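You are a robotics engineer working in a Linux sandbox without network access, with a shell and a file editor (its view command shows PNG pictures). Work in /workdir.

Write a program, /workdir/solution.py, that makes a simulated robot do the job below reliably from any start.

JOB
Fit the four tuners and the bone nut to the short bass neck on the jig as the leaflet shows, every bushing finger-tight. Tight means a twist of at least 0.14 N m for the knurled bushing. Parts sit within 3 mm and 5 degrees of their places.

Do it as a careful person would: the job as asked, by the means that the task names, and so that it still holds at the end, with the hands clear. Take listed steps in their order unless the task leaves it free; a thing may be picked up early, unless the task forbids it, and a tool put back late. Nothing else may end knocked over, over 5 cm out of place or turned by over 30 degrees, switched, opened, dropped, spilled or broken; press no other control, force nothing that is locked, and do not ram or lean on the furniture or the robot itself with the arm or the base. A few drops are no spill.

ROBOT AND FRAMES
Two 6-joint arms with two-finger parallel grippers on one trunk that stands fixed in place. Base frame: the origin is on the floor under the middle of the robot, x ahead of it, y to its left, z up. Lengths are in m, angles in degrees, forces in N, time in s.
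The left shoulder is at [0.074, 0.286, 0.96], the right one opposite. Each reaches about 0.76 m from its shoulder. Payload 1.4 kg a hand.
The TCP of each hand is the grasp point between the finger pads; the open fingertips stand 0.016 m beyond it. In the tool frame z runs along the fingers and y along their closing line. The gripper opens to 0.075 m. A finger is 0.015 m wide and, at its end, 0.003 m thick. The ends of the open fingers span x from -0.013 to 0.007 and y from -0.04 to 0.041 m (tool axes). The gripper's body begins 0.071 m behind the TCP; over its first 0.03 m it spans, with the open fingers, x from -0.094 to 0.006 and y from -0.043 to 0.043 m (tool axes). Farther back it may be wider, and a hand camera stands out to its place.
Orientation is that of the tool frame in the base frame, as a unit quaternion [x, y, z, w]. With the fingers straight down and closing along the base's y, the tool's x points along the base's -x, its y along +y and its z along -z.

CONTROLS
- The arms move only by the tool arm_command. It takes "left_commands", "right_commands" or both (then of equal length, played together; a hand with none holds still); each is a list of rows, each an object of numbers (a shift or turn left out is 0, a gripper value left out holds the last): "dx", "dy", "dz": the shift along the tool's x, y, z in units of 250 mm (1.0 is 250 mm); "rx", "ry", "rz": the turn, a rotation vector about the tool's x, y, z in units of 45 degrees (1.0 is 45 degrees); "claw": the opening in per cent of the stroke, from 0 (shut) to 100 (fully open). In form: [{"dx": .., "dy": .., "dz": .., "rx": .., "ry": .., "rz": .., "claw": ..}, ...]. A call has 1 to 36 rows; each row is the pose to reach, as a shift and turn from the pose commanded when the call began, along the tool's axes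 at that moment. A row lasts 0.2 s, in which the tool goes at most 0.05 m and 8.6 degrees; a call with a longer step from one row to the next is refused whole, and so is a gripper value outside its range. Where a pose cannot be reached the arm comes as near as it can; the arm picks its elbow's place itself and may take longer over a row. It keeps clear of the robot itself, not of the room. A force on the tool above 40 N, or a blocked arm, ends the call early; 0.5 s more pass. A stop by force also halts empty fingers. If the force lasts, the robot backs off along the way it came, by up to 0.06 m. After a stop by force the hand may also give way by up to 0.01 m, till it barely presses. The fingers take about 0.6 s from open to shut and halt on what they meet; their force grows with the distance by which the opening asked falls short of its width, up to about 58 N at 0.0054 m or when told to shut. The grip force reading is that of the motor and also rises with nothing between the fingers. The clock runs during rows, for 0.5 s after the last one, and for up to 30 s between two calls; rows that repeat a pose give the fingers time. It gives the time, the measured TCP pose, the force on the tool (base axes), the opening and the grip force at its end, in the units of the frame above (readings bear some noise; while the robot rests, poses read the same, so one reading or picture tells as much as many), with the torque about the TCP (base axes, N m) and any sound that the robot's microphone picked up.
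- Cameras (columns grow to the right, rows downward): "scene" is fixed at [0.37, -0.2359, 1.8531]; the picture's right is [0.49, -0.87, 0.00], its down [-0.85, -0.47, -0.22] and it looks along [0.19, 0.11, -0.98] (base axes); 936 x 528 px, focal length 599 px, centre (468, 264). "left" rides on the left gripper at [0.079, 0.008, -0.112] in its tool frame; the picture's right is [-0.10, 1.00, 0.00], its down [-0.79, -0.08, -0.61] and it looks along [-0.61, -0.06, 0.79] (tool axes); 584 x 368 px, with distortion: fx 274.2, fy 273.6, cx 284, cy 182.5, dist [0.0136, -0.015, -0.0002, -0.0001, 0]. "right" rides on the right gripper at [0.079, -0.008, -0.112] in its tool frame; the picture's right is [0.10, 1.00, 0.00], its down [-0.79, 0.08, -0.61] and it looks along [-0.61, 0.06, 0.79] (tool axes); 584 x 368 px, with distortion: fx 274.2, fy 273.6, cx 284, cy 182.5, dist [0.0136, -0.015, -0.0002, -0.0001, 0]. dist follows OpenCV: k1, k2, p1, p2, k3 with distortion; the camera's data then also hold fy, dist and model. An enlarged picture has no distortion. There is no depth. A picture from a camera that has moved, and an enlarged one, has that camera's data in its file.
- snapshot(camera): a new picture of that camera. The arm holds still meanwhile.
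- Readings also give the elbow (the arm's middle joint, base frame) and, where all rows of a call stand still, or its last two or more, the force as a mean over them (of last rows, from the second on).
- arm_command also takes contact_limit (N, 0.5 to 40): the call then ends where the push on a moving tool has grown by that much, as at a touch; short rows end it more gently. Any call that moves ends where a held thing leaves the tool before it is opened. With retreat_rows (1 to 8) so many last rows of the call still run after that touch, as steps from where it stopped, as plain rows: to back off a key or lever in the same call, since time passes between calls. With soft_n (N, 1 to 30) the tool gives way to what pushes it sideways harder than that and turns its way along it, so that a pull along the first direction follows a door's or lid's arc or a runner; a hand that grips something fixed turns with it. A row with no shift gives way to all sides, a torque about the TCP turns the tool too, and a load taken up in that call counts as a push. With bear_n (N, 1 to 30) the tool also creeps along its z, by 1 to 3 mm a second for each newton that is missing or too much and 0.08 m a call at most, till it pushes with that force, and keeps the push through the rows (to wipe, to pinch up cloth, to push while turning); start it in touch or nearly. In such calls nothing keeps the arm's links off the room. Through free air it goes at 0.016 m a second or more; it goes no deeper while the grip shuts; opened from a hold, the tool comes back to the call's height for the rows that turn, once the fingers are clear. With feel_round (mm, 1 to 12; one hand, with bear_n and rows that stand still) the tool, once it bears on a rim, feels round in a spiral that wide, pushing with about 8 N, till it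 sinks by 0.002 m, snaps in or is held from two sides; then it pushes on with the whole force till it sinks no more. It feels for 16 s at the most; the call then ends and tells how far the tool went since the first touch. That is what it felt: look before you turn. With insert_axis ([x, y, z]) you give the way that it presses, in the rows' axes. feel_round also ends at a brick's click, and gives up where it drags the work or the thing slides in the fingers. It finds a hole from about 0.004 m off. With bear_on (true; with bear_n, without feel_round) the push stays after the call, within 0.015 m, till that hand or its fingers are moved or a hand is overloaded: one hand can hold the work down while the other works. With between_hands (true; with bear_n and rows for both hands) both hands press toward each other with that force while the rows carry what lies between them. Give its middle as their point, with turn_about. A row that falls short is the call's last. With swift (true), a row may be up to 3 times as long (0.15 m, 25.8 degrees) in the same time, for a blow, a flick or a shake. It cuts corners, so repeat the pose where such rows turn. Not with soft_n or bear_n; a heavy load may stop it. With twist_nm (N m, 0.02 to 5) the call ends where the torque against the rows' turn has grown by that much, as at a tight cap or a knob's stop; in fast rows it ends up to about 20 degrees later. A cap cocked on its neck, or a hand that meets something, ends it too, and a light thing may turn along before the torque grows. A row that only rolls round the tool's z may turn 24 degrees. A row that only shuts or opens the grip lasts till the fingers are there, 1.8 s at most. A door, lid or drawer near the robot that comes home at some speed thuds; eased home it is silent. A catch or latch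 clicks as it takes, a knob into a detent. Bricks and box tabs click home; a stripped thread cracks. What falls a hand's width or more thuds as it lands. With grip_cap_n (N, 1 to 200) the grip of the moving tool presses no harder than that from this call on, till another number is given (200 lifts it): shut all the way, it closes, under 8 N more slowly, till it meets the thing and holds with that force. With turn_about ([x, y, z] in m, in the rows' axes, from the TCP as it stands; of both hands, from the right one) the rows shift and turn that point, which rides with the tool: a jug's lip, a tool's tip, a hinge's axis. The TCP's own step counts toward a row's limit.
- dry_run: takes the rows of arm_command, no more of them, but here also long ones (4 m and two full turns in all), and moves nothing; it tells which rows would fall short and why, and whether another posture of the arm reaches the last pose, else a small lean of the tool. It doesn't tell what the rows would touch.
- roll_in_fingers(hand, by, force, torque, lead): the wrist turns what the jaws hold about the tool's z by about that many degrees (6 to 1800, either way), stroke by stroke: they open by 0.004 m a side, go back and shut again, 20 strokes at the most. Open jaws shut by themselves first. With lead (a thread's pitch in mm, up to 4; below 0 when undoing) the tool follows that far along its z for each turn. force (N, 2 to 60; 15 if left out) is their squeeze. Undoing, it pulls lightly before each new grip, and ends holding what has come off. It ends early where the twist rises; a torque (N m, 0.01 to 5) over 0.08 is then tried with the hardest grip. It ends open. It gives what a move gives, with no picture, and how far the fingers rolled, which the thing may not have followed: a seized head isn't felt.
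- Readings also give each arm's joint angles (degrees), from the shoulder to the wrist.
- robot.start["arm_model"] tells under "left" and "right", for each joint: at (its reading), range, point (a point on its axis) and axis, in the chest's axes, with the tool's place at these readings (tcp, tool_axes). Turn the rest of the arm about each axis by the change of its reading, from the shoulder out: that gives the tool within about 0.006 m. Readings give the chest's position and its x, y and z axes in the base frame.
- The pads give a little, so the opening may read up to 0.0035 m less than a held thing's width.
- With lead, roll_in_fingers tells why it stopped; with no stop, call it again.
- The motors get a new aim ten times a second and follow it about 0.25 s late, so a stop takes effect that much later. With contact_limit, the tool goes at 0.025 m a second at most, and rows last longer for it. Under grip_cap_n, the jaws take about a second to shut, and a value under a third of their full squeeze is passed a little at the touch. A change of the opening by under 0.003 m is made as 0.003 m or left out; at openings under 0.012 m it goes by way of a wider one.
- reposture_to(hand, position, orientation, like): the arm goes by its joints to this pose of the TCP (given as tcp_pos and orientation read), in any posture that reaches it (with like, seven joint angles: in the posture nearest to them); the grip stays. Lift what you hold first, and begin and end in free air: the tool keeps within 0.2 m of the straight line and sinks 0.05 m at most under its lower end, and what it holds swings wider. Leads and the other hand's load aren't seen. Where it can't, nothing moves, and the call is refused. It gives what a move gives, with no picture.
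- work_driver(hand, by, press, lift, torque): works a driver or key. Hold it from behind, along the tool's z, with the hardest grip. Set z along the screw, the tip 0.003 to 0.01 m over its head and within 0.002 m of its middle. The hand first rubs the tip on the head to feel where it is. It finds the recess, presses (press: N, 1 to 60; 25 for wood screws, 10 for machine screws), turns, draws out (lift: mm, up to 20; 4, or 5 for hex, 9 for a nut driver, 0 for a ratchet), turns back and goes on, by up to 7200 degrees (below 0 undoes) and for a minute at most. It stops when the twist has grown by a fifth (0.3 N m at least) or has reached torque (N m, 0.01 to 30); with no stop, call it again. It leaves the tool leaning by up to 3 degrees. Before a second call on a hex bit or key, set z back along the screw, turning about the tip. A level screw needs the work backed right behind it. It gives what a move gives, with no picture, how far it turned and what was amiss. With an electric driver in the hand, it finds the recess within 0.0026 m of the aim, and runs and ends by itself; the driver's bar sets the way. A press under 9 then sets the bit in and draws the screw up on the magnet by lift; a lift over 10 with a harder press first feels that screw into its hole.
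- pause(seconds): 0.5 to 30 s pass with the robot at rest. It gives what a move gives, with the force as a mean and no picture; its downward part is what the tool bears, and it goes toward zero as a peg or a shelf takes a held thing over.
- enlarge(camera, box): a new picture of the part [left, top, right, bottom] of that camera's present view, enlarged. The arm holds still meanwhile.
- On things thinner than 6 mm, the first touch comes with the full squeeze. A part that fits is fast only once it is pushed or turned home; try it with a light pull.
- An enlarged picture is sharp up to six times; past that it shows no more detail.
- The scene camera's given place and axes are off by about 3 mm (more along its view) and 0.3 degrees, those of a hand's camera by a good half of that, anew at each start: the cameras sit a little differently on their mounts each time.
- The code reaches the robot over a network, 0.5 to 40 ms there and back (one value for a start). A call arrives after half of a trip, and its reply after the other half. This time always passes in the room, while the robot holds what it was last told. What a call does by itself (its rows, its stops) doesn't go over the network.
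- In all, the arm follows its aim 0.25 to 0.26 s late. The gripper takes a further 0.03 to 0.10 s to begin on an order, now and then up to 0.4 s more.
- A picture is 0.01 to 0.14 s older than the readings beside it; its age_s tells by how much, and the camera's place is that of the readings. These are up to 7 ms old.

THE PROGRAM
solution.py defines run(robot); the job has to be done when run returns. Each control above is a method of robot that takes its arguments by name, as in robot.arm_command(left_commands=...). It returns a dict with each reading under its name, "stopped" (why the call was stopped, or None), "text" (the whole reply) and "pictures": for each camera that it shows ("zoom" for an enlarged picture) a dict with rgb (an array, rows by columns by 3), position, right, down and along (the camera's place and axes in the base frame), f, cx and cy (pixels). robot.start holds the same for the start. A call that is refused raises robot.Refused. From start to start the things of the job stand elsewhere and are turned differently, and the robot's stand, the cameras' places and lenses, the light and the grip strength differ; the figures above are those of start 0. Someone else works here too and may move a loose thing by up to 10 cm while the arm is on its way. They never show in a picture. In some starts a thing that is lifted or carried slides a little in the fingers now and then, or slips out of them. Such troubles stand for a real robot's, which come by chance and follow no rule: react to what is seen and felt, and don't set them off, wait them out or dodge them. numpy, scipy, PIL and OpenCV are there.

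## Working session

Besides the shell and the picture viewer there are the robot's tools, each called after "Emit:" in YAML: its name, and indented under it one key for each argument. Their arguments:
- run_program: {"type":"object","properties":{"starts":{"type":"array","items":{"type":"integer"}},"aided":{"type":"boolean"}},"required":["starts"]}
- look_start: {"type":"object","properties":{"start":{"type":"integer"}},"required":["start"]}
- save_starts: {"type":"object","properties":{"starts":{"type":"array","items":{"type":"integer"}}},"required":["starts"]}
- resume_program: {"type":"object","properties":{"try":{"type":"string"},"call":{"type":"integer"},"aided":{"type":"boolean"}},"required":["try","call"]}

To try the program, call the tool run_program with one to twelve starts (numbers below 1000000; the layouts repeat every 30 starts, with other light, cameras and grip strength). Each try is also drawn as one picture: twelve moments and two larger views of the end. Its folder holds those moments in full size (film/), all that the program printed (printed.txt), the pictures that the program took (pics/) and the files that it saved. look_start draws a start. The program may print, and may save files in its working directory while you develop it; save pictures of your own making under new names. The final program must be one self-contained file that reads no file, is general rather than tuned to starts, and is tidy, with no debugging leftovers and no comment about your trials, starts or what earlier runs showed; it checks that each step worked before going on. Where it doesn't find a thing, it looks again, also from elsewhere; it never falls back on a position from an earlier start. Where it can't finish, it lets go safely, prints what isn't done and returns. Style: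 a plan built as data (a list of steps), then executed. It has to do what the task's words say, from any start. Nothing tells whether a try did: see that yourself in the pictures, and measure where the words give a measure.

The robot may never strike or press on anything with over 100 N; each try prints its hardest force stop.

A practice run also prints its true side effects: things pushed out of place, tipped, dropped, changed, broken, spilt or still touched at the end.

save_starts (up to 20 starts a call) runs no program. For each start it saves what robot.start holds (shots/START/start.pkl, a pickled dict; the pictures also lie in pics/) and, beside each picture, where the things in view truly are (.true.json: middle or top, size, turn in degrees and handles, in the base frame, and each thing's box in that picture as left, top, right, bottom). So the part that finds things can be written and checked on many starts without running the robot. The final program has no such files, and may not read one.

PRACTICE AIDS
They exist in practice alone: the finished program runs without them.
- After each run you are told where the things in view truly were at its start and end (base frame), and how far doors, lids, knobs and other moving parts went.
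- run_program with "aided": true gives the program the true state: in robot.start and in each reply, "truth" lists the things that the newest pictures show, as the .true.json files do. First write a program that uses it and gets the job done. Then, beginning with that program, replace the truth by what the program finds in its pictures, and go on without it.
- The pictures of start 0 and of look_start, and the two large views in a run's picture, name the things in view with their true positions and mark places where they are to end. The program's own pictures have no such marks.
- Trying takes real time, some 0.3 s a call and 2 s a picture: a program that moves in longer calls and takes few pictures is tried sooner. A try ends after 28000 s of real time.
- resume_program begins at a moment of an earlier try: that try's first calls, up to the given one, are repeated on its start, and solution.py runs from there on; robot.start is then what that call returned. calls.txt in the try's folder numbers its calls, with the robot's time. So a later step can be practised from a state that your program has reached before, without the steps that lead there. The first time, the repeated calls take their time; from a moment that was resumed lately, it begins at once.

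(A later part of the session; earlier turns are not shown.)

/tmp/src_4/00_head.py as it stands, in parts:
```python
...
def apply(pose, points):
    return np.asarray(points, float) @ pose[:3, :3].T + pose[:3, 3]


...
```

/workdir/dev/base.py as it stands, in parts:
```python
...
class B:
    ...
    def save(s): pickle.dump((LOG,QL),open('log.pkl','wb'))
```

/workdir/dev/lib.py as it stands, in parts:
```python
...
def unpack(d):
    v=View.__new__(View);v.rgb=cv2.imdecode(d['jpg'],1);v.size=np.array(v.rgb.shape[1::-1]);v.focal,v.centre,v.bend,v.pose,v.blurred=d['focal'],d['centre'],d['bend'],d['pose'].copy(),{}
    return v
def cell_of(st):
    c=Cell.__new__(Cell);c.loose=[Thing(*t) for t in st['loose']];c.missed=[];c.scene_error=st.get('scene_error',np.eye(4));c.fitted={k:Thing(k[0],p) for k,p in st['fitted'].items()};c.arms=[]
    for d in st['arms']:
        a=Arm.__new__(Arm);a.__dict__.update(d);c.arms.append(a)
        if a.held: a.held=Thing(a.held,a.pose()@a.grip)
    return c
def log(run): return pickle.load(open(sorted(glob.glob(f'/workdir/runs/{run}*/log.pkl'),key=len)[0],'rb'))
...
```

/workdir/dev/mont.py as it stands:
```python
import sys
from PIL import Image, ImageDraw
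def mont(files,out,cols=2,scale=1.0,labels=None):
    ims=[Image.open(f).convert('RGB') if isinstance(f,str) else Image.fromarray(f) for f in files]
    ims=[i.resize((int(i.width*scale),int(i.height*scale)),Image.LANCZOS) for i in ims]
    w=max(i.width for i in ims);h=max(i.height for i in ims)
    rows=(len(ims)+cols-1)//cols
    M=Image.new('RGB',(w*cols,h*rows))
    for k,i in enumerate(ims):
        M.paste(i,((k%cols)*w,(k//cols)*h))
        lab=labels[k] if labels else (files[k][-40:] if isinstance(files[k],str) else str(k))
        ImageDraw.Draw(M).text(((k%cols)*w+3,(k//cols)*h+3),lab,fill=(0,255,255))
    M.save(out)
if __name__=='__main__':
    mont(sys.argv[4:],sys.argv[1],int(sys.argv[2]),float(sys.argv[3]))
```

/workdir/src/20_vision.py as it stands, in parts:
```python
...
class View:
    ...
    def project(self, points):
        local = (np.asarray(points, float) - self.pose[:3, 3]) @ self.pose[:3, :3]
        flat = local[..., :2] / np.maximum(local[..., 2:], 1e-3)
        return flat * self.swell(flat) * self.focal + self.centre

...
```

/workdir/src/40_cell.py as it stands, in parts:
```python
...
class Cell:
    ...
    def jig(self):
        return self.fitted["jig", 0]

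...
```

```bash
cd /workdir; sed -n '/STEP tuner 3/,$p' runs/042_start19/log.txt | cut -c1-180 | head -60; cat runs/042_start19/printed.txt
```

```text
[85 140s] STEP tuner 3 in its pocket
[85 140s] LEG tuner left 394,261 y-28 l32 -> 662,279 y0 l32 w 11.8 tilt 0.0 last cost 0.6 cpu 2.7
[87 147s] look l [0.  1.8 0.2 0.1 0.1 0.3] q 0.78 n 1124 cpu 0.5 el 143/140 c 13
[87 147s]  refit tuner [-0.2 -0.2 -0.   0.   0.   0.2] q 0.64 n 111 at [-268.5 -109.7   -0. ]
[88 149s]  settle [ 3.5 -4.8  4.1 -0.3 -0.9 -0.2] -> [-1.7 -2.2  1.8  0.   0.4  0. ] 1 steps 
[90 151s] look l [-0.  -0.3  0.5 -0.   0.  -0. ] q 0.79 n 1103 cpu 0.5 el 143/140 c 13
[90 151s]  refit tuner [-0.4  0.4 -0.   0.  -0.  -0.1] q 0.65 n 117 at [-268.9 -109.3   -0. ]
[92 154s]  settle [-0.8 -1.7 -4.4  0.1  0.6 -0.1] -> [ 0.9 -1.1  0.1 -0.1 -0.  -0. ] 2 steps 
[93 156s]  fingers 4.8 -> 10.9  36 N
[95 161s]   ! stopped in row 9 (left hand): the held thing left the tool; the commanded pose is now the measured one []
[95 161s]   HALT time_s: 160.7 | left_tcp_pos: [0.6206, 0.2672, 0.8632] | left_orientation: [0.057, 0.946, -0.018, 0.318] | left_ft_force: [0.4, -0.2, -0.1] | left_moment: [0.02, 0
[95 161s] PRINT tuner 3 in its pocket: the left arm was stopped: stopped in row 9 (left hand): the held thing left the tool; the commanded pose is now the measured one
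[97 163s]  fingers 17.6 -> 17.7  0 N
[102 172s] ABOVE tuner False q 0.32 n 205
[113 188s] look l [-0.5 -1.4  0.1  0.  -0.1 -0.4] q 0.76 n 663 cpu 0.2 el 106/103 c 12
[115 200s] look l [-0.1  0.5  0.3  0.   0.   0.1] q 0.81 n 1337 cpu 0.4 el 70/65 c 12
[117 210s] look l [ 0.8  0.9 -0.1 -0.1 -0.2  0.2] q 0.81 n 458 cpu 0.3 el 105/102 c 11
[119 220s] look l [-0.2 -0.2  0.1 -0.   0.  -0.1] q 0.83 n 792 cpu 0.2 el 72/67 c 11
[121 229s] look l [-0.3 -0.4  0.2 -0.1 -0.1  0.1] q 0.81 n 383 cpu 0.3 el 105/103 c 11
[123 238s] look l [ 0.2 -0.9 -0.  -0.1  0.1 -0.1] q 0.82 n 615 cpu 0.3 el 70/66 c 12
[126 255s] look r [ 1.8  9.3  0.3  1.2 -1.7  3. ] q 0.74 n 726 cpu 0.7 el 86/89 c -8
[128 258s] look r [ 1.3 -1.1  0.6 -0.2 -0.3 -0.3] q 0.77 n 927 cpu 0.5 el 92/94 c -8
[130 261s] look r [ 0.3  0.3  0.1  0.5 -0.  -0.2] q 0.74 n 876 cpu 0.5 el 96/97 c -8
[132 264s] look r [ 0.9 -0.5  0.1 -0.2 -0.2  0.1] q 0.77 n 413 cpu 0.4 el 102/104 c -8
[134 274s] look r [-0.5 -0.6 -0.1 -0.1  0.  -0.1] q 0.75 n 778 cpu 0.2 el 65/68 c -9
[136 283s] look r [ 1.2 -0.3  0.5 -0.1 -0.1 -0.1] q 0.77 n 800 cpu 0.4 el 101/104 c -9
[138 294s] look r [ 0.3 -0.2  0.4  0.  -0.1  0.1] q 0.83 n 738 cpu 0.5 el 63/67 c -9
[140 300s] look r [ 0.4 -0.1  0.   0.  -0.  -0.1] q 0.81 n 421 cpu 0.3 el 101/103 c -9
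[142 306s] look r [ 0.3  0.8  0.2  0.  -0.   0. ] q 0.84 n 326 cpu 0.2 el 63/67 c -9
[142 306s] SURVEY [('bushing', 4), ('washer', 4), ('neck', 1), ('rest', 1), ('tuner', 1), ('nut', 1)]
[142 306s] LEG tuner left 385,328 y5 l32 -> 662,279 y0 l32 w 11.8 tilt 0.0 last cost 0.6 cpu 2.4
[145 321s] look l [ 0.1 -0.4 -0.9  0.1  0.1 -0.1] q 0.76 n 562 cpu 0.4 el 147/144 c 12
[145 321s]  refit tuner [-0.   0.2 -0.   0.  -0.  -0. ] q 0.62 n 109 at [-276.3  -39.6   -0. ]
[146 323s]  settle [ 5.3 -0.8  5.1 -0.  -1.2  0.2] -> [ 1.5 -0.3  2.5 -0.1 -0.2  0.3] 1 steps 
[148 324s] look l [ 0.2  0.8  0.3 -0.  -0.   0. ] q 0.78 n 497 cpu 0.4 el 147/144 c 12
[148 324s]  refit tuner [-0.1 -0.3 -0.   0.   0.  -0. ] q 0.66 n 115 at [-276.4  -39.9   -0. ]
[150 327s]  settle [ 2.7 -1.1 -4.5 -0.1  0.   0.3] -> [-0.6 -0.2  0.7  0.2  0.5  0.1] 2 steps 
[151 330s]  fingers 4.8 -> 10.9  33 N
[154 335s] look l [ 0.6  0.9 -0.2  0.2 -0.1  0.1] q 0.71 n 855 cpu 0.2 el 58/51 c 12
[154 335s]  refit tuner [ 0.1 -0.1 -0.  -0.3 -0.1  0. ] q 0.57 n 96 at [  0.8 -88.8  47.2]
[168 351s]  settle [  5.2  -1.5 -16.2   0.   -0.9  -0.1] -> [ -9.    0.1 -12.5   0.1   1.    0.2] 14 steps FAILED
[169 351s] look l [ 0.5  0.2  1.3  0.1 -0.1  0. ] q 0.64 n 919 cpu 0.2 el 54/47 c 11
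[169 351s]  refit tuner [ 0.1  0.1 -0.5  0.  -0.3 -0.1] q 0.57 n 92 at [ 14.6 -90.   44.3]
[183 367s]  settle [ -9.4  -0.2 -13.3   0.1   1.5   0.3] -> [ -8.8  -0.4 -12.5   0.3   1.1  -0.6] 14 steps FAILED
[184 367s] look l [ 0.3  0.2  0.5  0.1 -0.1  0. ] q 0.64 n 918 cpu 0.2 el 54/47 c 11
[184 367s]  refit tuner [ 0.2  0.  -0.   0.  -0.3 -0. ] q 0.57 n 95 at [ 14.3 -89.5  43.9]
[198 383s]  settle [ -9.2  -0.7 -12.9   0.2   1.4  -0.6] -> [ -8.1   0.4 -13.7   0.2   0.6   0.3] 14 steps FAILED
[199 383s] look l [-0.4 -0.3 -0.4 -0.  -0.   0. ] q 0.62 n 921 cpu 0.2 el 52/44 c 12
[199 383s]  refit tuner [ 0.1  0.  -0.   0.1 -0.2 -0. ] q 0.58 n 96 at [ 13.2 -91.   44.3]
[213 399s]  settle [ -8.    0.7 -13.3   0.2   0.9   0.3] -> [ -7.5   0.2 -12.6  -0.3   0.4   0.2] 14 steps FAILED
[214 401s]  press [ 2.9  0.6 -1.5  0.1 -0.6  0.1] of 25.6 F [-5.6, 0.5, 6.3] part [681.2 279.5  42.2]
[215 401s] look l [ 0.   0.   0.5  0.  -0.  -0. ] q 0.62 n 932 cpu 0.2 el 51/43 c 11
[215 401s]  refit tuner [ 0.1  0.1  0.   0.1 -0.2  0.1] q 0.60 n 95 at [ 15.9 -89.6  42.6]
[217 402s] look l [-0.1  0.1  0.4  0.  -0.  -0. ] q 0.61 n 930 cpu 0.2 el 50/43 c 11
[217 402s]  refit tuner [-0.   0.   0.5  0.1  0.  -0. ] q 0.59 n 94 at [ 16.8 -89.6  43.1]
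[219 404s] look l [-0.4  0.1 -1.9 -0.   0.   0. ] q 0.62 n 929 cpu 0.2 el 50/42 c 12
[219 404s]  refit tuner [ 0.   0.   0.2  0.1 -0.   0.1] q 0.60 n 94 at [ 16.  -89.6  45.7]
[233 420s]  settle [-12.6  -0.6 -14.7  -0.8   1.3   0. ] -> [ -4.9   0.3 -14.7  -0.5   0.6   0. ] 14 steps FAILED
[234 420s] look l [-0.1 -0.1 -0.4 -0.   0.  -0. ] q 0.62 n 885 cpu 0.2 el 54/46 c 12
[234 420s]  refit tuner [ 0.1 -0.1  0.1 -0.1 -0.1 -0. ] q 0.61 n 94 at [  8.4 -90.8  45.4]
tuner 3 in its pocket: the left arm was stopped: stopped in row 9 (left hand): the held thing left the tool; the commanded pose is now the measured one
tuner 3 in its pocket: the tuner does not go into its place
tuner 4 in its pocket: the tuner is not where it was
tuner 4 in its pocket: the tuner is not where it was
tuner 4 in its pocket: the tuner is not where it was
tuner 4 in its pocket: the fingers missed the tuner
tuner 4 in its pocket: the tuner is not where it was
tuner 4 in its pocket: the tuner is not where it was
```

```bash
cd /workdir; for f in runs/02[4-9]_*/log.txt runs/03[0-6]_*/log.txt runs/042_*/log.txt; do echo "$(echo $f | cut -d/ -f2) steps $(grep -c STEP $f) | $(grep PRINT $f | grep -E 'left the tool|slipped' | cut -c1-60 | tr '\n' ';')"; done
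```

```text
024_start0 steps 5 | 
024_start2 steps 18 | [300 386s] PRINT the neck over the posts: the left arm was s;
024_start3 steps 18 | 
024_start9 steps 18 | 
025_start3 steps 0 | 
026_start0 steps 10 | 
026_start10 steps 14 | 
026_start11 steps 5 | 
026_start4 steps 5 | 
026_start5 steps 9 | 
026_start6 steps 6 | 
026_start7 steps 13 | 
026_start8 steps 9 | 
027_start4 steps 0 | 
028_start4 steps 0 | 
029_start11 steps 0 | 
029_start4 steps 0 | 
030_start4 steps 0 | 
030_start5 steps 0 | 
031_start11 steps 14 | 
031_start4 steps 14 | 
031_start5 steps 14 | 
032_start0 steps 14 | 
032_start1 steps 9 | 
032_start12 steps 14 | 
032_start13 steps 14 | 
032_start14 steps 14 | 
032_start6 steps 14 | 
032_start7 steps 14 | 
032_start8 steps 13 | 
033_start1 steps 0 | 
034_start1 steps 14 | 
034_start10 steps 14 | 
034_start11 steps 14 | 
034_start12 steps 14 | 
034_start4 steps 14 | 
034_start5 steps 3 | 
034_start7 steps 14 | 
034_start8 steps 14 | 
035_start15 steps 16 | 
035_start16 steps 18 | 
035_start2 steps 6 | [57 82s] PRINT tuner 2 in its pocket: the left arm was stopp;[251 326s] PRINT washer 1 on its post: the left arm was stop;
035_start3 steps 18 | 
035_start5 steps 18 | 
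035_start9 steps 18 | 
036_start30 steps 0 | 
036_start33 steps 0 | 
036_start34 steps 0 | 
036_start35 steps 0 | 
036_start39 steps 0 | 
036_start40 steps 0 | 
036_start41 steps 0 | [83 129s] PRINT round 2 the left arm was stopped: stopped in;
036_start46 steps 0 | 
042_start135 steps 14 | 
042_start17 steps 14 | 
042_start18 steps 14 | 
042_start19 steps 4 | [95 161s] PRINT tuner 3 in its pocket: the left arm was stop;
042_start32 steps 14 | 
042_start44 steps 5 | [347 458s] PRINT the neck over the posts: the left arm was s;
042_start46 steps 14 | 
042_start75 steps 14 | 
042_start76 steps 14 | [164 282s] PRINT the neck over the posts: the left arm was s;
042_start97 steps 14 | [286 388s] PRINT washer 3 on its post: the left arm was stop;
```

```bash
cd /workdir/dev; cat > t108.py <<'E'
from lib import *
L=log('042_start19'); e=[x for x in L if x['tag']=='panorama'][1]; c=cell_of(e['state']); v=unpack(e['view'])
x,y=v.project(apply(c.jig.pose,(-0.04,-0.09,0.02))).astype(int)
Image.fromarray(cv2.resize(v.rgb[y-150:y+150,x-200:x+200],None,fx=3,fy=3,interpolation=cv2.INTER_CUBIC)).save('/tmp/a.png')
E
python t108.py
```

```text
(no output)
```

View /tmp/a.png

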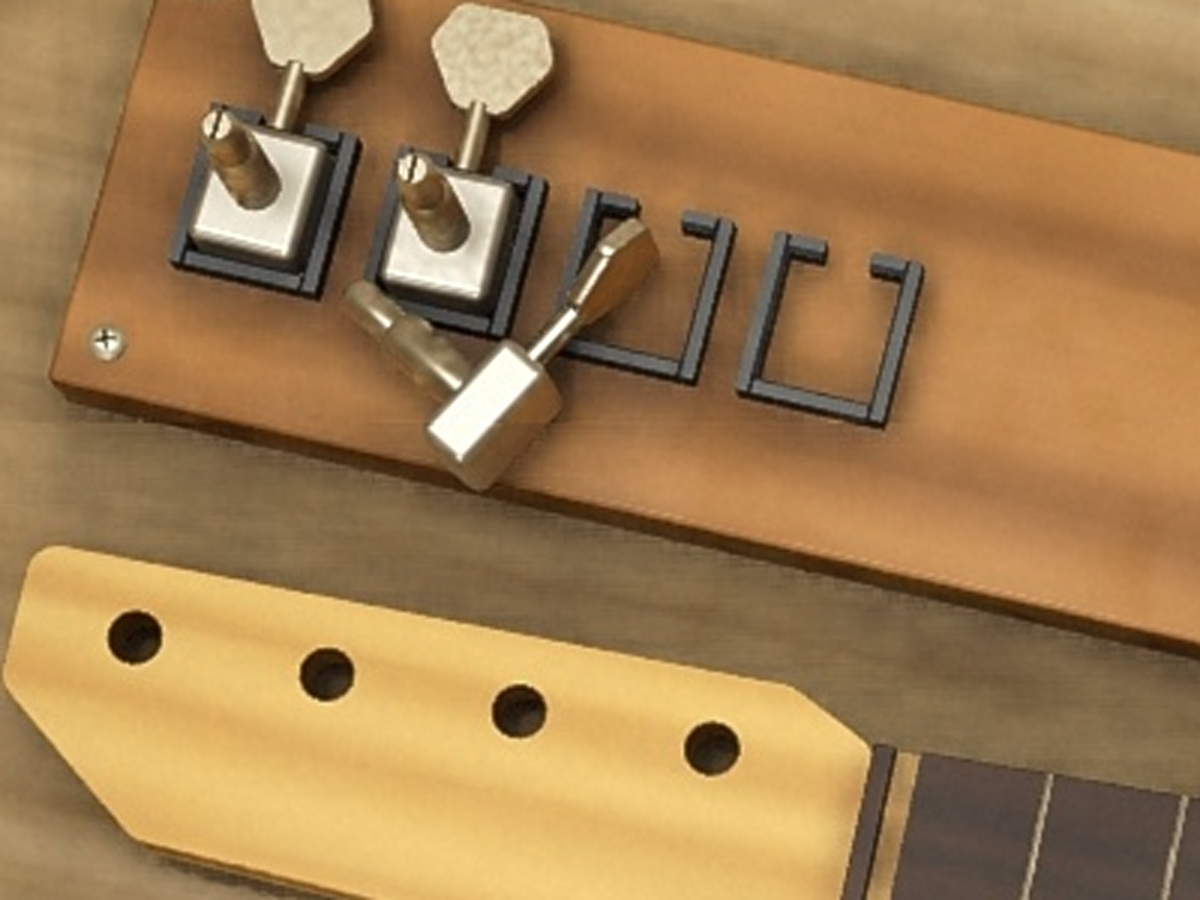

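```bash
cd /workdir; ls; wc -l src/*; cat src/00_head.py src/10_shapes.py
```

```text
dev
pics
runs
shots
solution.py
src
start0
   93 src/00_head.py
  243 src/10_shapes.py
  263 src/20_vision.py
  369 src/30_arm.py
  268 src/40_cell.py
  164 src/50_grips.py
  233 src/60_moves.py
  125 src/65_neck.py
  148 src/70_rings.py
   56 src/90_plan.py
 1962 total
"""Fits four tuners, their washers and bushings, and the bone nut to a bass neck on its jig.

The parts are found by laying edge models over the pictures.  The same models tell where the
hands truly are, and a filter learns from this how the arms depart from their readings.
The jig stands too far off for an upright hand, so the hands work leaning forward.
"""
import collections
import contextlib
import dataclasses
import functools
import itertools

import cv2
import numpy as np
from scipy.spatial import ConvexHull, cKDTree
from scipy.spatial.transform import Rotation

MM = 0.001
DEG = np.pi / 180
BENCH = 0.74


class Setback(Exception):
    """A step did not do what it should."""


class Halt(Setback):
    """A move was ended early."""


# ---------------------------------------------------------------- poses (4 x 4 matrices)

def shift(x=0.0, y=0.0, z=0.0):
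    pose = np.eye(4)
    pose[:3, 3] = x, y, z
    return pose


def turn(axis, degrees):
    i, j = {"x": (1, 2), "y": (2, 0), "z": (0, 1)}[axis]
    pose = np.eye(4)
    pose[i, i] = pose[j, j] = np.cos(degrees * DEG)
    pose[j, i] = np.sin(degrees * DEG)
    pose[i, j] = -pose[j, i]
    return pose


def inverse(pose):
    out = np.eye(4)
    out[:3, :3] = pose[:3, :3].T
    out[:3, 3] = -pose[:3, :3].T @ pose[:3, 3]
    return out


def apply(pose, points):
    return np.asarray(points, float) @ pose[:3, :3].T + pose[:3, 3]


def motion(twist, pivot):
    """The move that turns by twist[3:] about the pivot and shifts by twist[:3]; one for each twist."""
    pose = np.tile(np.eye(4), twist.shape[:-1] + (1, 1))
    pose[..., :3, :3] = Rotation.from_rotvec(twist[..., 3:]).as_matrix()
    pose[..., :3, 3] = twist[..., :3] + pivot - pose[..., :3, :3] @ pivot
    return pose


def gap(pose, other):
    """The shift and the rotation vector, in base axes, that lead from other to pose."""
    spin = Rotation.from_matrix(pose[:3, :3] @ other[:3, :3].T).as_rotvec()
    return np.r_[pose[:3, 3] - other[:3, 3], spin]


def heading(pose):
    return np.arctan2(pose[1, 0], pose[0, 0]) / DEG


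def slant(pose):
    return np.arccos(np.clip(pose[2, 2], -1, 1)) / DEG


def wrap(degrees, period=360):
    return (degrees + period / 2) % period - period / 2


def standing(x, y, yaw=0.0, height=0.0):
    return shift(x, y, BENCH + height) @ turn("z", yaw)


def spread(xy, z, tilt, yaw):
    """Standard deviations of a pose, from millimetres and degrees."""
    return np.array([xy * MM, xy * MM, z * MM, tilt * DEG, tilt * DEG, yaw * DEG]) + 1e-7


# ---------------------------------------------------------------- shapes (in mm)

WALL, WOOD, CHERRY, CORK = (150, 135, 105), (175, 143, 97), (170, 110, 60), (160, 110, 62)
MAPLE, ROSEWOOD, WALNUT = (212, 160, 66), (62, 50, 50), (95, 62, 48)
BLACK, GRAPHITE, SLATE, SHADOW = (28, 28, 28), (35, 35, 35), (55, 58, 60), (55, 35, 18)
BONE, STEEL, BRASS, BRONZE, MIRROR = (240, 235, 212), (185, 178, 162), (235, 190, 50), (150, 95, 20), None


class Solid:
    """A convex piece of a thing: its face planes, its edges, points on its skin and its colour.

    traced tells which edges are looked for in pictures: "all", "upper" or "none".
    """

    def __init__(self, corners, colour, traced="all"):
        corners = np.asarray(corners, float) * MM
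        hull = ConvexHull(corners)
        self.planes, face = np.unique(np.round(hull.equations, 7), axis=0, return_inverse=True)
        self.corners, self.colour = corners[hull.vertices], colour
        self.triangles = corners[hull.simplices]
        ends, faces = [], []
        for i, simplex in enumerate(hull.simplices):
            for k, j in enumerate(hull.neighbors[i]):
                underneath = min(self.planes[face[i], 2], self.planes[face[j], 2]) < -0.9
                wanted = traced == "all" or (traced == "upper" and not underneath)
                if i < j and face[i] != face[j] and wanted:
                    a, b = corners[np.delete(simplex, k)]
                    cuts = np.linspace(a, b, int(np.linalg.norm(b - a) / 0.02) + 2)
                    ends += zip(cuts, cuts[1:])
                    faces += [(face[i], face[j])] * (len(cuts) - 1)
        self.ends, self.faces = np.reshape(ends, (-1, 2, 3)), np.array(faces, int).reshape(-1, 2)
        normals = self.planes[self.faces, :3]
        self.sharp = (normals[:, 0] * normals[:, 1]).sum(1) < 0.5

    @functools.lru_cache(None)
    def skin(self, spacing):
        points = [self.corners]
        for triangle in self.triangles:
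            tip = np.linalg.norm(np.roll(triangle, 1, 0) - np.roll(triangle, -1, 0), axis=1).argmin()
            a, b, c = np.roll(triangle, -tip, 0)
            length = max(np.linalg.norm(b - a), np.linalg.norm(c - a))
            for share in np.linspace(0, 1, int(length / spacing) + 2)[1:]:
                count = int(share * np.linalg.norm(c - b) / spacing) + 2
                points.append(np.linspace(a + share * (b - a), a + share * (c - a), count))
        points = np.concatenate(points)
        return points[np.unique(np.round(points / (0.7 * spacing)), axis=0, return_index=True)[1]]


def prism(outline, low, high, colour, traced="all"):
    return Solid([(x, y, z) for x, y in outline for z in (low, high)], colour, traced)


def box(xs, ys, zs, colour, traced="all"):
    return Solid(list(itertools.product(xs, ys, zs)), colour, traced)


def lathe(profile, colour, x=0.0, y=0.0, sides=24, traced="all"):
    """A round piece with an upright axis, from (diameter, height) pairs."""
    angles = np.arange(sides) * 2 * np.pi / sides
    return Solid([(x + d / 2 * np.cos(a), y + d / 2 * np.sin(a), z)
                  for d, z in profile for a in angles], colour, traced)


def spot(diameter, z, colour, x=0.0, y=0.0, sides=24):
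    return lathe([(diameter, z), (diameter, z + 0.06)], colour, x, y, sides)


PITCH = 45.0
BOARD, RIM, CORK_TOP = 18.0, 25.0, 24.0
CASE, THREAD_TOP, POST_TOP = 14.0, 38.0, 52.0
HEAD_BACK, HEAD_FACE, SLOT_FLOOR, FRETBOARD = 8.0, 22.0, 24.0, 29.0
NECK_AXIS, SLOT, NECK_END = -12.0, -180.0, -554.5
RIDGE, SEAT_PITCH, WASHER_THICK, BUSHING_HIGH, NUT_HIGH = 15.0, 48.0, 2.0, 9.0, 10.5


def half_width(y):
    return 19.0 + 9.0 * (y - SLOT) / (NECK_END - SLOT)


def jig_shape():
    """The origin is on the bench under the first pocket; the pockets follow along -y."""
    solids = [box((-52.2, 62.6), (40.0, -569.2), (0, BOARD), CHERRY),
              box((-47.0, 23.0), (-490.0, -549.5), (BOARD, CORK_TOP), CORK)]
    for x, y in itertools.product((-40.7, 50.6), (28.1, -560.3)):
        solids.append(lathe([(7.4, BOARD), (4.4, BOARD + 1.5)], STEEL, x, y, 12))
    for y in -PITCH * np.arange(4):
        high = (BOARD, RIM)
        solids.append(box((-19.5, -16.0), (y - 17.4, y + 17.4), high, SLATE))
        for side in (-1, 1):
            solids.append(box((-19.5, 19.5), (y + side * 13.5, y + side * 17.4), high, SLATE))
            solids.append(box((16.0, 19.5), (y + side * 5.5, y + side * 17.4), high, SLATE))
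    return solids


def neck_shape():
    """The origin is under the first hole, level with the back of the heel."""
    def strip(start, end):
        return [(NECK_AXIS + side * half_width(y), y) for y in (start, end) for side in (-1, 1)]

    head = [(17.8, 23.8), (13.8, 27.8), (-15.9, 27.8), (-46.0, -9.9), (-52.0, -124.8),
            (-31.0, -172.0), (7.0, -172.0), (17.8, -150.0)]
    back = [(NECK_AXIS + half_width(y) * np.cos(a), y, SLOT_FLOOR - 22 * np.sin(a))
            for y in (-172.0, -470.0) for a in np.linspace(0, np.pi, 9)]
    solids = [prism(head, HEAD_BACK, HEAD_FACE, MAPLE, "upper"),
              prism(strip(SLOT - 3, NECK_END), SLOT_FLOOR, FRETBOARD, ROSEWOOD),
              prism(strip(SLOT + 3, SLOT + 8), SLOT_FLOOR, FRETBOARD, ROSEWOOD),
              Solid(back, MAPLE, "none"),
              prism(strip(-470.0, NECK_END), 0, SLOT_FLOOR, MAPLE, "none")]
    solids += [spot(13.0, HEAD_FACE, SHADOW, 0, -PITCH * i) for i in range(4)]
    frets = SLOT - 583.2 * (1 - 0.5 ** (np.arange(18) / 12))
    solids += [spot(5.5, FRETBOARD, BONE, NECK_AXIS, frets[i - 1:i + 1].mean(), 12)
               for i in (3, 5, 7, 9, 12, 15, 17)]
    return solids


def tuner_shape(dull, key_colour):
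    """The origin is under the post; the key points along x.  The lid shines, but for a dull margin."""
    def rounded(*corners):
        return [(sx * (15.0 - a), sy * (12.9 - b), z) for sx in (-1, 1) for sy in (-1, 1) for a, b, z in corners]

    key = [(x, side * y) for x, y in ((30.6, 5.9), (44.3, 14.7), (55.0, 9.8)) for side in (-1, 1)]
    return [Solid(rounded((2, 2, 0), (0, 2, 2), (2, 0, 2), (0, 2, CASE - 1.3), (2, 0, CASE - 1.3)), MIRROR),
            Solid(rounded((dull, 2, CASE - 1.3), (2, dull, CASE - 1.3), (2, 2, CASE)), (225, 222, 212)),
            Solid(rounded(*[(a, b, CASE - z) for a, b in ((-0.05, 2), (2, -0.05)) for z in (1.3, 3.5)]), STEEL, "none"),
            prism(key, 8.2, 11.7, key_colour, "upper"), box((15, 31), (-2.2, 2.2), (7.8, 12), STEEL, "none"),
            lathe([(11.8, CASE), (11.8, THREAD_TOP - 1.5), (9, THREAD_TOP)], MIRROR),
            lathe([(9, THREAD_TOP), (9, POST_TOP - 2.5), (6.2, POST_TOP)], MIRROR),
            spot(6.2, POST_TOP, STEEL, sides=16)]


def rest_shape():
    """The origin is on the bench under the first washer; the others follow along -y."""
    return [box((-21.8, 21.8), (24.5, -224.5), (0, 6), WALNUT),
            box((-3, 3), (21, -165), (6, RIDGE), WALNUT, "none"),
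            box((-7, 7), (-186, -210), (6, 11), WALNUT, "none")]


def surroundings_shape():
    """What the hands keep out of, in the jig's frame: the leaflet behind it and the next workplace."""
    return [box((85, 400), (-1500, 600), (0, 250), WALL, "none"),
            box((-160, 400), (-1500, -940), (0, 200), WALL, "none"),
            box((-178, -106), (-896, -824), (0, 26), WALL, "none"),
            lathe([(48, 0), (48, 105)], WALL, -142, -860, 12, "none")]


def ring_shape(outer, high, colour):
    return [lathe([(outer - 1.6, 0), (outer, 0.8), (outer, high - 0.6), (outer - 1, high - 0.1)], colour, sides=32)]


def finger_shape(side):
    """In tool axes, with the pad at y = 0; from its end back to the slide."""
    sections = [[(x, side * y, z) for x in (back, 6.0) for y in (0, thick)]
                for back, thick, z in ((-5.9, 2.9, 14.3), (-26.2, 7.5, -12.3), (-50.0, 26.1, -58.2))]
    return [Solid(sections[0] + sections[1], BLACK), Solid(sections[1] + sections[2], BLACK)]


SHAPES = {
    "jig": jig_shape(),
    "neck": neck_shape(),
    "tuner": tuner_shape(0.1, STEEL),
    "tuner from above": tuner_shape(1.7, MIRROR),
    "rest": rest_shape(),
    "washer": ring_shape(24, WASHER_THICK, GRAPHITE) + [spot(13.3, WASHER_THICK, WALNUT)],
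    "bushing": ring_shape(20.3, BUSHING_HIGH, BRONZE) + [spot(19.8, BUSHING_HIGH - 0.1, BRASS),
                                                         spot(13.6, BUSHING_HIGH, (85, 62, 35))],
    "nut": [box((-19, 19), (-2.4, 2.4), (0, NUT_HIGH), BONE)],
    "bench": [box((-500, 700), (-1500, 1500), (-30, 0), WOOD, "none")],
    "surroundings": surroundings_shape(),
    "finger+": finger_shape(1),
    "finger-": finger_shape(-1),
    "palm": [box((-94, 6), (-48, 48), (-101, -58), BLACK, "none"),
             box((-76, -12), (-32, 32), (-200, -101), BLACK, "none")],
    "camera": [box((62, 96), (-25, 25), (-132, -100), BLACK, "none"),
               box((-12, 70), (-6, 6), (-135, -112), BLACK, "none")],
}


class Thing:
    """A shape at a pose."""

    def __init__(self, kind, pose):
        self.kind, self.pose, self.solids = kind, pose, SHAPES[kind]

    @property
    def place(self):
        return self.pose[:3, 3]

    def moved(self, move):
        return Thing(self.kind, move @ self.pose)

    def skin(self, spacing=0.004):
        return apply(self.pose, np.concatenate([solid.skin(spacing) for solid in self.solids]))


GROUND = Thing("bench", standing(0.6, 0))


def hand_parts(pose, width):
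    return [Thing("finger+", pose @ shift(y=width / 2)), Thing("finger-", pose @ shift(y=-width / 2)),
            Thing("palm", pose)]


@functools.lru_cache(None)
def hand_skin(width):
    parts = hand_parts(np.eye(4), width) + [Thing("camera", np.eye(4))]
    return np.concatenate([part.skin(0.003 if "finger" in part.kind else 0.008) for part in parts])


class Relief:
    """How high the things stand over each square millimetre of the bench, with a margin round them."""

    CORNER, SIZE = np.array([0.0, -0.9]), np.array([1000, 1800])

    def __init__(self, things, margin):
        heights = np.zeros(self.SIZE, np.float32)
        solids = [apply(thing.pose, solid.corners) for thing in things for solid in thing.solids]
        for corners in sorted(solids, key=lambda corners: corners[:, 2].max()):
            outline = cv2.convexHull(self.cells(corners)[:, ::-1].copy())
            cv2.fillConvexPoly(heights, outline, float(corners[:, 2].max() - BENCH))
        disc = cv2.getStructuringElement(cv2.MORPH_ELLIPSE, (2 * round(margin / MM) + 1,) * 2)
        self.heights = cv2.dilate(heights, disc)

    def cells(self, points):
        return np.clip(np.round((points[:, :2] - self.CORNER) / MM), 0, self.SIZE - 1).astype(np.int32)

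    def under(self, points):
        return BENCH + self.heights[tuple(self.cells(points).T)].astype(float)

    def headroom(self, points):
        return (points[:, 2] - self.under(points)).min()

    def lay(self, thing):
        """The pose in which a thing with a flat base comes to rest at its place, level or leaning."""
        pose = standing(*thing.place[:2], heading(thing.pose))
        base = Thing(thing.kind, pose).skin(0.002)
        base = base[base[:, 2] < BENCH + MM]
        props = np.c_[base[:, :2] - pose[:2, 3], self.under(base) - BENCH]
        planes = ConvexHull(np.vstack([props, (0, 0, -1)])).equations
        plane = min(planes[planes[:, 2] > 0.01], key=lambda plane: -plane[3] / plane[2])
        tilt = np.cross((0, 0, 1), plane[:3]) / np.sinc(np.arccos(min(plane[2], 1)) / np.pi)
        return motion(np.r_[0, 0, -plane[3] / plane[2], tilt], pose[:3, 3]) @ pose
```

```bash
cd /workdir; cat src/20_vision.py
```

```text
# ---------------------------------------------------------------- laying shapes over pictures

class View:
    """A picture with its camera; the pose's axes are the picture's right, down and along."""

    def __init__(self, picture):
        self.rgb = np.ascontiguousarray(picture["rgb"], np.uint8)
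        self.size = np.array(self.rgb.shape[1::-1])
        self.focal = np.array([picture["f"], picture.get("fy", picture["f"])], float)
        self.centre = np.array([picture["cx"], picture["cy"]], float)
        self.bend = np.asarray(picture.get("dist", (0, 0)), float)[:2]
        self.pose = np.eye(4)
        axes = np.stack([picture["right"], picture["down"], picture["along"]], 1)
        self.pose[:3, :3] = Rotation.from_matrix(axes).as_matrix()
        self.pose[:3, 3] = picture["position"]
        self.blurred = {}

    def swell(self, flat):
        r2 = np.minimum((flat ** 2).sum(-1, keepdims=True), 2.0)
        return 1 + r2 * (self.bend[0] + r2 * self.bend[1])

    def depth(self, points):
        return (points - self.pose[:3, 3]) @ self.pose[:3, 2]

    def project(self, points):
        local = (np.asarray(points, float) - self.pose[:3, 3]) @ self.pose[:3, :3]
        flat = local[..., :2] / np.maximum(local[..., 2:], 1e-3)
        return flat * self.swell(flat) * self.focal + self.centre

    def rays(self, pixels):
        flat = (np.asarray(pixels, float) - self.centre) / self.focal
        flat = flat / self.swell(flat / self.swell(flat))
        return flat @ self.pose[:3, :2].T + self.pose[:3, 2]

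    def shows(self, pixels, border=0):
        return ((pixels > border) & (pixels < self.size - border)).all(-1)

    def gain(self):
        """The factors that bring the bench top, which most of the work area shows, to its own colour."""
        level = np.stack(np.meshgrid(np.linspace(0.4, 0.8, 40), np.linspace(-0.5, 0.4, 80), BENCH), -1)
        pixels = self.project(level.reshape(-1, 3))
        seen = self.colours(pixels[None], 2.0)[0, self.shows(pixels)]
        return np.float32(WOOD) / np.median(seen, axis=0).clip(20) if len(seen) else 1.0

    def colours(self, pixels, blur):
        if blur not in self.blurred:
            self.blurred[blur] = cv2.GaussianBlur(self.rgb, (0, 0), blur)
        return cv2.remap(self.blurred[blur], (pixels - 0.5).astype(np.float32), None,
                         cv2.INTER_LINEAR, borderMode=cv2.BORDER_REPLICATE).astype(np.float32)


def cast(view, things, pixels):
    """What each pixel should show: its depth, the solid's number and its colour (nan: a mirror)."""
    rays = view.rays(pixels)
    depth, owner = np.full(len(rays), 9.0), np.full(len(rays), -1)
    colour = np.tile(np.array(WALL, float), (len(rays), 1))
    number = -1
    for thing in things:
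        eye, local = apply(inverse(thing.pose), view.pose[:3, 3]), rays @ thing.pose[:3, :3]
        for solid in thing.solids:
            number += 1
            corners = apply(thing.pose, solid.corners)
            ahead = view.depth(corners) > 0.01
            if not ahead.any():
                continue
            near = np.arange(len(rays))
            if ahead.all():
                outline = view.project(corners)
                near = near[((pixels > outline.min(0) - 2) & (pixels < outline.max(0) + 2)).all(1)]
            if not len(near):
                continue
            slope = local[near] @ solid.planes[:, :3].T + 1e-12
            meets = -(solid.planes[:, :3] @ eye + solid.planes[:, 3]) / slope
            entries = np.where(slope < 0, meets, -9.0)
            face, entry = entries.argmax(1), entries.max(1)
            hit = (entry < np.where(slope > 0, meets, 9.0).min(1)) & (entry > 0) & (entry < depth[near])
            upward = solid.planes[face[hit], :3] @ thing.pose[2, :3]
            near = near[hit]
            depth[near], owner[near] = entry[hit], number
            shade = (0.65 + 0.35 * upward)[:, None]
            colour[near] = shade * solid.colour if solid.colour else np.nan
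    return depth, owner, colour


class Edges:
    """Points on the visible edges of some things, with the change of colour expected at each."""

    def __init__(self, view, things, others, spacing=4.0):
        ends, owners, number = [np.zeros((0, 2, 3))], [np.zeros((0, 2), int)], -1
        for k, thing in enumerate(things):
            eye = apply(inverse(thing.pose), view.pose[:3, 3])
            for solid in thing.solids:
                number += 1
                if len(solid.ends):
                    front = (solid.planes[:, :3] @ eye + solid.planes[:, 3] > 0)[solid.faces].sum(1)
                    seen = (front == 1) | ((front == 2) & solid.sharp)
                    ends.append(apply(thing.pose, solid.ends[seen]))
                    owners.append(np.tile([number, k], (seen.sum(), 1)))
        ends, owners = np.concatenate(ends), np.concatenate(owners)
        pixels = view.project(ends)
        keep = (view.depth(ends) > 0.02).all(1) & view.shows(pixels.mean(1), -0.3 * view.size[0])
        ends, owners, run = ends[keep], owners[keep], pixels[keep, 1] - pixels[keep, 0]
        lengths = np.linalg.norm(run, axis=1) + 1e-9
        marks = np.arange(spacing / 2, lengths.sum(), max(spacing, lengths.sum() / 2500))
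        piece = np.searchsorted(lengths.cumsum(), marks)
        share = (lengths.cumsum()[piece] - marks) / lengths[piece]
        points = ends[piece, 1] + share[:, None] * (ends[piece, 0] - ends[piece, 1])
        normals = (run[piece] / lengths[piece, None])[:, ::-1] * [1, -1]
        pixels = view.project(points)
        sides = np.concatenate([pixels + 1.2 * normals, pixels - 1.2 * normals])
        depth, owner, colour = (np.array(np.split(a, 2)) for a in cast(view, things + others, sides))
        own, mirror = owner == owners[piece, 0], np.isnan(colour[..., 0]).any(0)
        hidden = (~own & (depth < view.depth(points) - 0.004 - 3 * view.depth(points) ** 2
                          / view.focal[0] / np.abs(view.pose[2, 3] - points[:, 2]).clip(0.02))).any(0)
        contrast = np.nan_to_num(colour[0] - colour[1])
        strength = np.linalg.norm(contrast, axis=1)
        keep = (view.shows(pixels, 4) & own.any(0) & ~hidden
                & np.where(mirror, ~np.isnan(colour[..., 0]).all(0), strength > 25))
        self.view, self.points, self.normals = view, points[keep], normals[keep]
        self.contrast = (contrast / (strength[:, None] + 1e-9))[keep]
        self.mirror, self.thing = mirror[keep], owners[piece, 1][keep]

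    def response(self, change):
        """How well changes of colour (edges by trials by 3) match what is expected, 0 to 1."""
        signed = np.einsum("ijk,ik->ij", change, self.contrast)
        value = np.where(self.mirror[:, None], 0.7 * np.linalg.norm(change, axis=2), signed)
        return value.clip(0) / (np.abs(value) + 12)

    def scores(self, moves, blur):
        """The mean match of the edges after each of the moves."""
        scores = []
        for some in np.array_split(moves, len(moves) // 400 + 1):
            points = np.einsum("kab,ib->ika", some[:, :3, :3], self.points) + some[:, :3, 3]
            pixels, step = self.view.project(points), blur * self.normals[:, None]
            change = self.view.colours(pixels + step, blur) - self.view.colours(pixels - step, blur)
            scores.append((self.response(0.5 * change) * self.view.shows(pixels)).mean(0))
        return np.concatenate(scores)

    def offsets(self, move, reach):
        """How far along its normal each edge is found, and how clearly."""
        steps = np.arange(-reach - 2, reach + 2.01, 0.5)
        pixels = self.view.project(apply(move, self.points))[:, None] + steps[:, None] * self.normals[:, None]
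        along = 1.5 * self.normals[:, None, ::-1] * [1, -1]
        profile = sum(self.view.colours(pixels + k * along, 0.7) for k in (-1, 0, 1)) / 3
        match, steps = self.response((profile[:, 3:] - profile[:, :-3]) / 1.5), steps[:-3] + 0.75
        left, middle, right = match[:, :-2], match[:, 1:-1], match[:, 2:]
        peaks = np.where((middle >= left) & (middle > right), middle, 0)
        best = (peaks * np.exp(-0.5 * (steps[1:-1] / reach) ** 2)).argmax(1)
        a, b, c = (m[np.arange(len(best)), best] for m in (left, middle, right))
        found = steps[1:-1][best] + 0.25 * ((a - c) / np.minimum(a - 2 * b + c, -1e-6)).clip(-2, 2)
        return found, (2.5 * peaks[np.arange(len(best)), best] - 0.25).clip(0, 1)

    def jacobian(self, move, pivot):
        points = apply(move, self.points)
        here = self.view.project(points)
        slope = np.stack([((self.view.project(points + 1e-5 * axis) - here) * self.normals).sum(1)
                          for axis in np.eye(3)], 1) / 1e-5
        return np.hstack([slope, np.cross(points - pivot, slope)])


class Fit:
    """The move that lays some things over pictures of them, and how well it does.

    sigma holds the move to what is likely; information is what the pictures tell about it,
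    and quality the share of the expected edges that is seen.
    """

    def __init__(self, views, things, others, pivot, sigma, reaches=(6, 3, 1.5), start=None):
        self.move = np.eye(4) if start is None else start
        self.information, self.quality, self.count = np.zeros((6, 6)), 0.0, 0
        self.shares = np.zeros((2, len(things)))
        prior = np.diag(np.asarray(sigma) ** -2.0) if np.ndim(sigma) == 1 else np.linalg.inv(sigma)
        for reach in reaches:
            moved = [thing.moved(self.move) for thing in things]
            sets = [e for e in (Edges(view, moved, others) for view in views) if len(e.points)]
            if not sets:
                return
            base = inverse(self.move)
            for _ in range(3):
                since, centre = self.move @ base, apply(self.move, pivot)
                found, clear = map(np.concatenate, zip(*(e.offsets(since, reach) for e in sets)))
                jacobian = np.concatenate([e.jacobian(since, centre) for e in sets])
                so_far, step = gap(self.move @ shift(*pivot), shift(*pivot)), np.zeros(6)
                for width in (reach, 0.6 * reach, 0.4 * reach + 0.2):
                    weight = clear / (1 + ((found - jacobian @ step) / width) ** 2) ** 2
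                    self.information = jacobian.T @ (jacobian * weight[:, None]) / (2 + reach) ** 2
                    pull = jacobian.T @ (weight * found) / (2 + reach) ** 2
                    step = np.linalg.solve(self.information + prior, pull - prior @ so_far)
                self.move = motion(step, centre) @ self.move
        seen = clear * np.exp(-0.5 * ((found - jacobian @ step) / 1.2) ** 2)
        owner = np.concatenate([e.thing for e in sets])
        self.shares = np.array([np.bincount(owner, w, len(things)) for w in (seen, None)])
        self.quality, self.count = seen.mean(), len(seen)


def best_fit(views, things, others, pivot, sigma, moves, blur=2.0, tries=3):
    """Tries the moves on the views and refines the best few that differ."""
    counts = {view: len(Edges(view, things, others).points) for view in views}
    sets = [Edges(view, things, others, 4.0 * max(1, count / 250)) for view, count in counts.items() if count >= 10]
    if not sets:
        return Fit(views, things, others, pivot, sigma)
    scores, fits = sum(edges.scores(moves, blur) for edges in sets), []
    probes = sets[-1].points[::len(sets[-1].points) // 6 + 1]
    places = sets[-1].view.project(np.einsum("kab,ib->kia", moves[:, :3, :3], probes) + moves[:, None, :3, 3])
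    for _ in range(tries):
        best = scores.argmax()
        if fits and scores[best] < 0.75 * top:
            break
        top = top if fits else scores[best]
        fits.append(Fit(views, things, others, pivot, sigma, (3 * blur, 2 * blur, 3, 1.5), moves[best]))
        scores[np.linalg.norm(places - places[best], axis=2).mean(1) < 3 * blur] = -1
    most = max(fit.count for fit in fits) + 1
    return max(fits, key=lambda fit: fit.quality * min(1, fit.count / most / 0.7))


def grid(pivot, axes, spans, steps):
    """Moves along and about the given axes: spans and steps hold three shifts and three turns."""
    ranges = [np.arange(-round(span / step), round(span / step) + 1) * step if span else [0.0]
              for span, step in zip(spans, steps)]
    twists = np.stack(np.meshgrid(*ranges), -1).reshape(-1, 2, 3) @ axes.T
    return motion(twists.reshape(-1, 6), pivot)


def scatter(pivot, sigma, count=600):
    """Moves of a likely size, the first of them none at all."""
    sizes = np.linspace(0, 2, count)[:, None] ** 0.5
    return motion(np.random.default_rng(0).normal(size=(count, 6)) * sigma * sizes, pivot)


def slopes(picture, hue, low, high):
    """Which way a map grows in that hue between two levels, with strong edges counting alike."""
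    grey = np.clip((picture @ np.float32(hue) - low) / (high - low), 0.1, 0.9).astype(np.float32)
    slope = np.stack(np.gradient(cv2.GaussianBlur(grey, (0, 0), 1.2)), -1)
    return slope / (np.linalg.norm(slope, axis=2, keepdims=True) + 0.15)


def likely_poses(view, model, top, yaws, region, ground, hue=None, step=0.0015):
    """Where and how turned a thing, lying as the model does on a ground of that colour, best matches the picture."""
    corners = apply(model.pose, np.concatenate([solid.corners for solid in model.solids]))
    radius = int(min(np.linalg.norm(corners[:, :2], axis=1).max(), 0.2) / step) + 4
    size = (np.subtract(region[1], region[0]) / step).astype(int) + 1
    x, y = np.meshgrid(*(region[0][i] + step * np.arange(-radius, size[i] + radius) for i in (0, 1)),
                       indexing="ij")
    level = np.stack([x, y, np.full_like(x, model.place[2] + top * MM)], -1)
    shown = view.shows(view.project(level), 2) & (view.depth(level) > 0.02)
    eye = View({"rgb": np.zeros((2 * radius + 1,) * 2 + (3,)), "f": 5 / step, "cx": radius, "cy": radius,
                "position": (0, 0, level[0, 0, 2] + 5), "right": (0, 1, 0), "down": (1, 0, 0),
                "along": (0, 0, -1)})
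    _, owner, drawn = cast(eye, [model], np.indices(eye.size).T.reshape(-1, 2))
    drawn = np.where(owner[:, None] < 0, ground, np.where(np.isnan(drawn), STEEL, drawn))
    hue = (drawn - ground).mean(0) if hue is None else hue
    drawn = drawn.reshape(eye.rgb.shape).astype(np.float32)
    low, high = np.dot(ground, hue), (drawn @ hue).max()
    field = slopes(view.colours(view.project(level), 0.7) * view.gain(), hue, low, high) * shown[..., None]
    best, best_yaw = np.full(size, -1.0), np.zeros(size)
    for yaw in yaws:
        spin = cv2.getRotationMatrix2D((radius, radius), float(yaw), 1)
        pattern = slopes(cv2.warpAffine(drawn, spin, drawn.shape[:2], borderValue=ground), hue, low, high)
        score = cv2.matchTemplate(field, pattern, cv2.TM_CCORR) / (pattern ** 2).sum()
        best_yaw[score > best], best = yaw, np.maximum(score, best)
    peaks = np.argwhere((best >= cv2.dilate(best, np.ones((9, 9)))) & (best > 0.25))
    return [(shift(*(region[0] + step * peak)) @ turn("z", best_yaw[tuple(peak)]) @ model.pose,
             best[tuple(peak)]) for peak in peaks[np.argsort(-best[tuple(peaks.T)])]]
```

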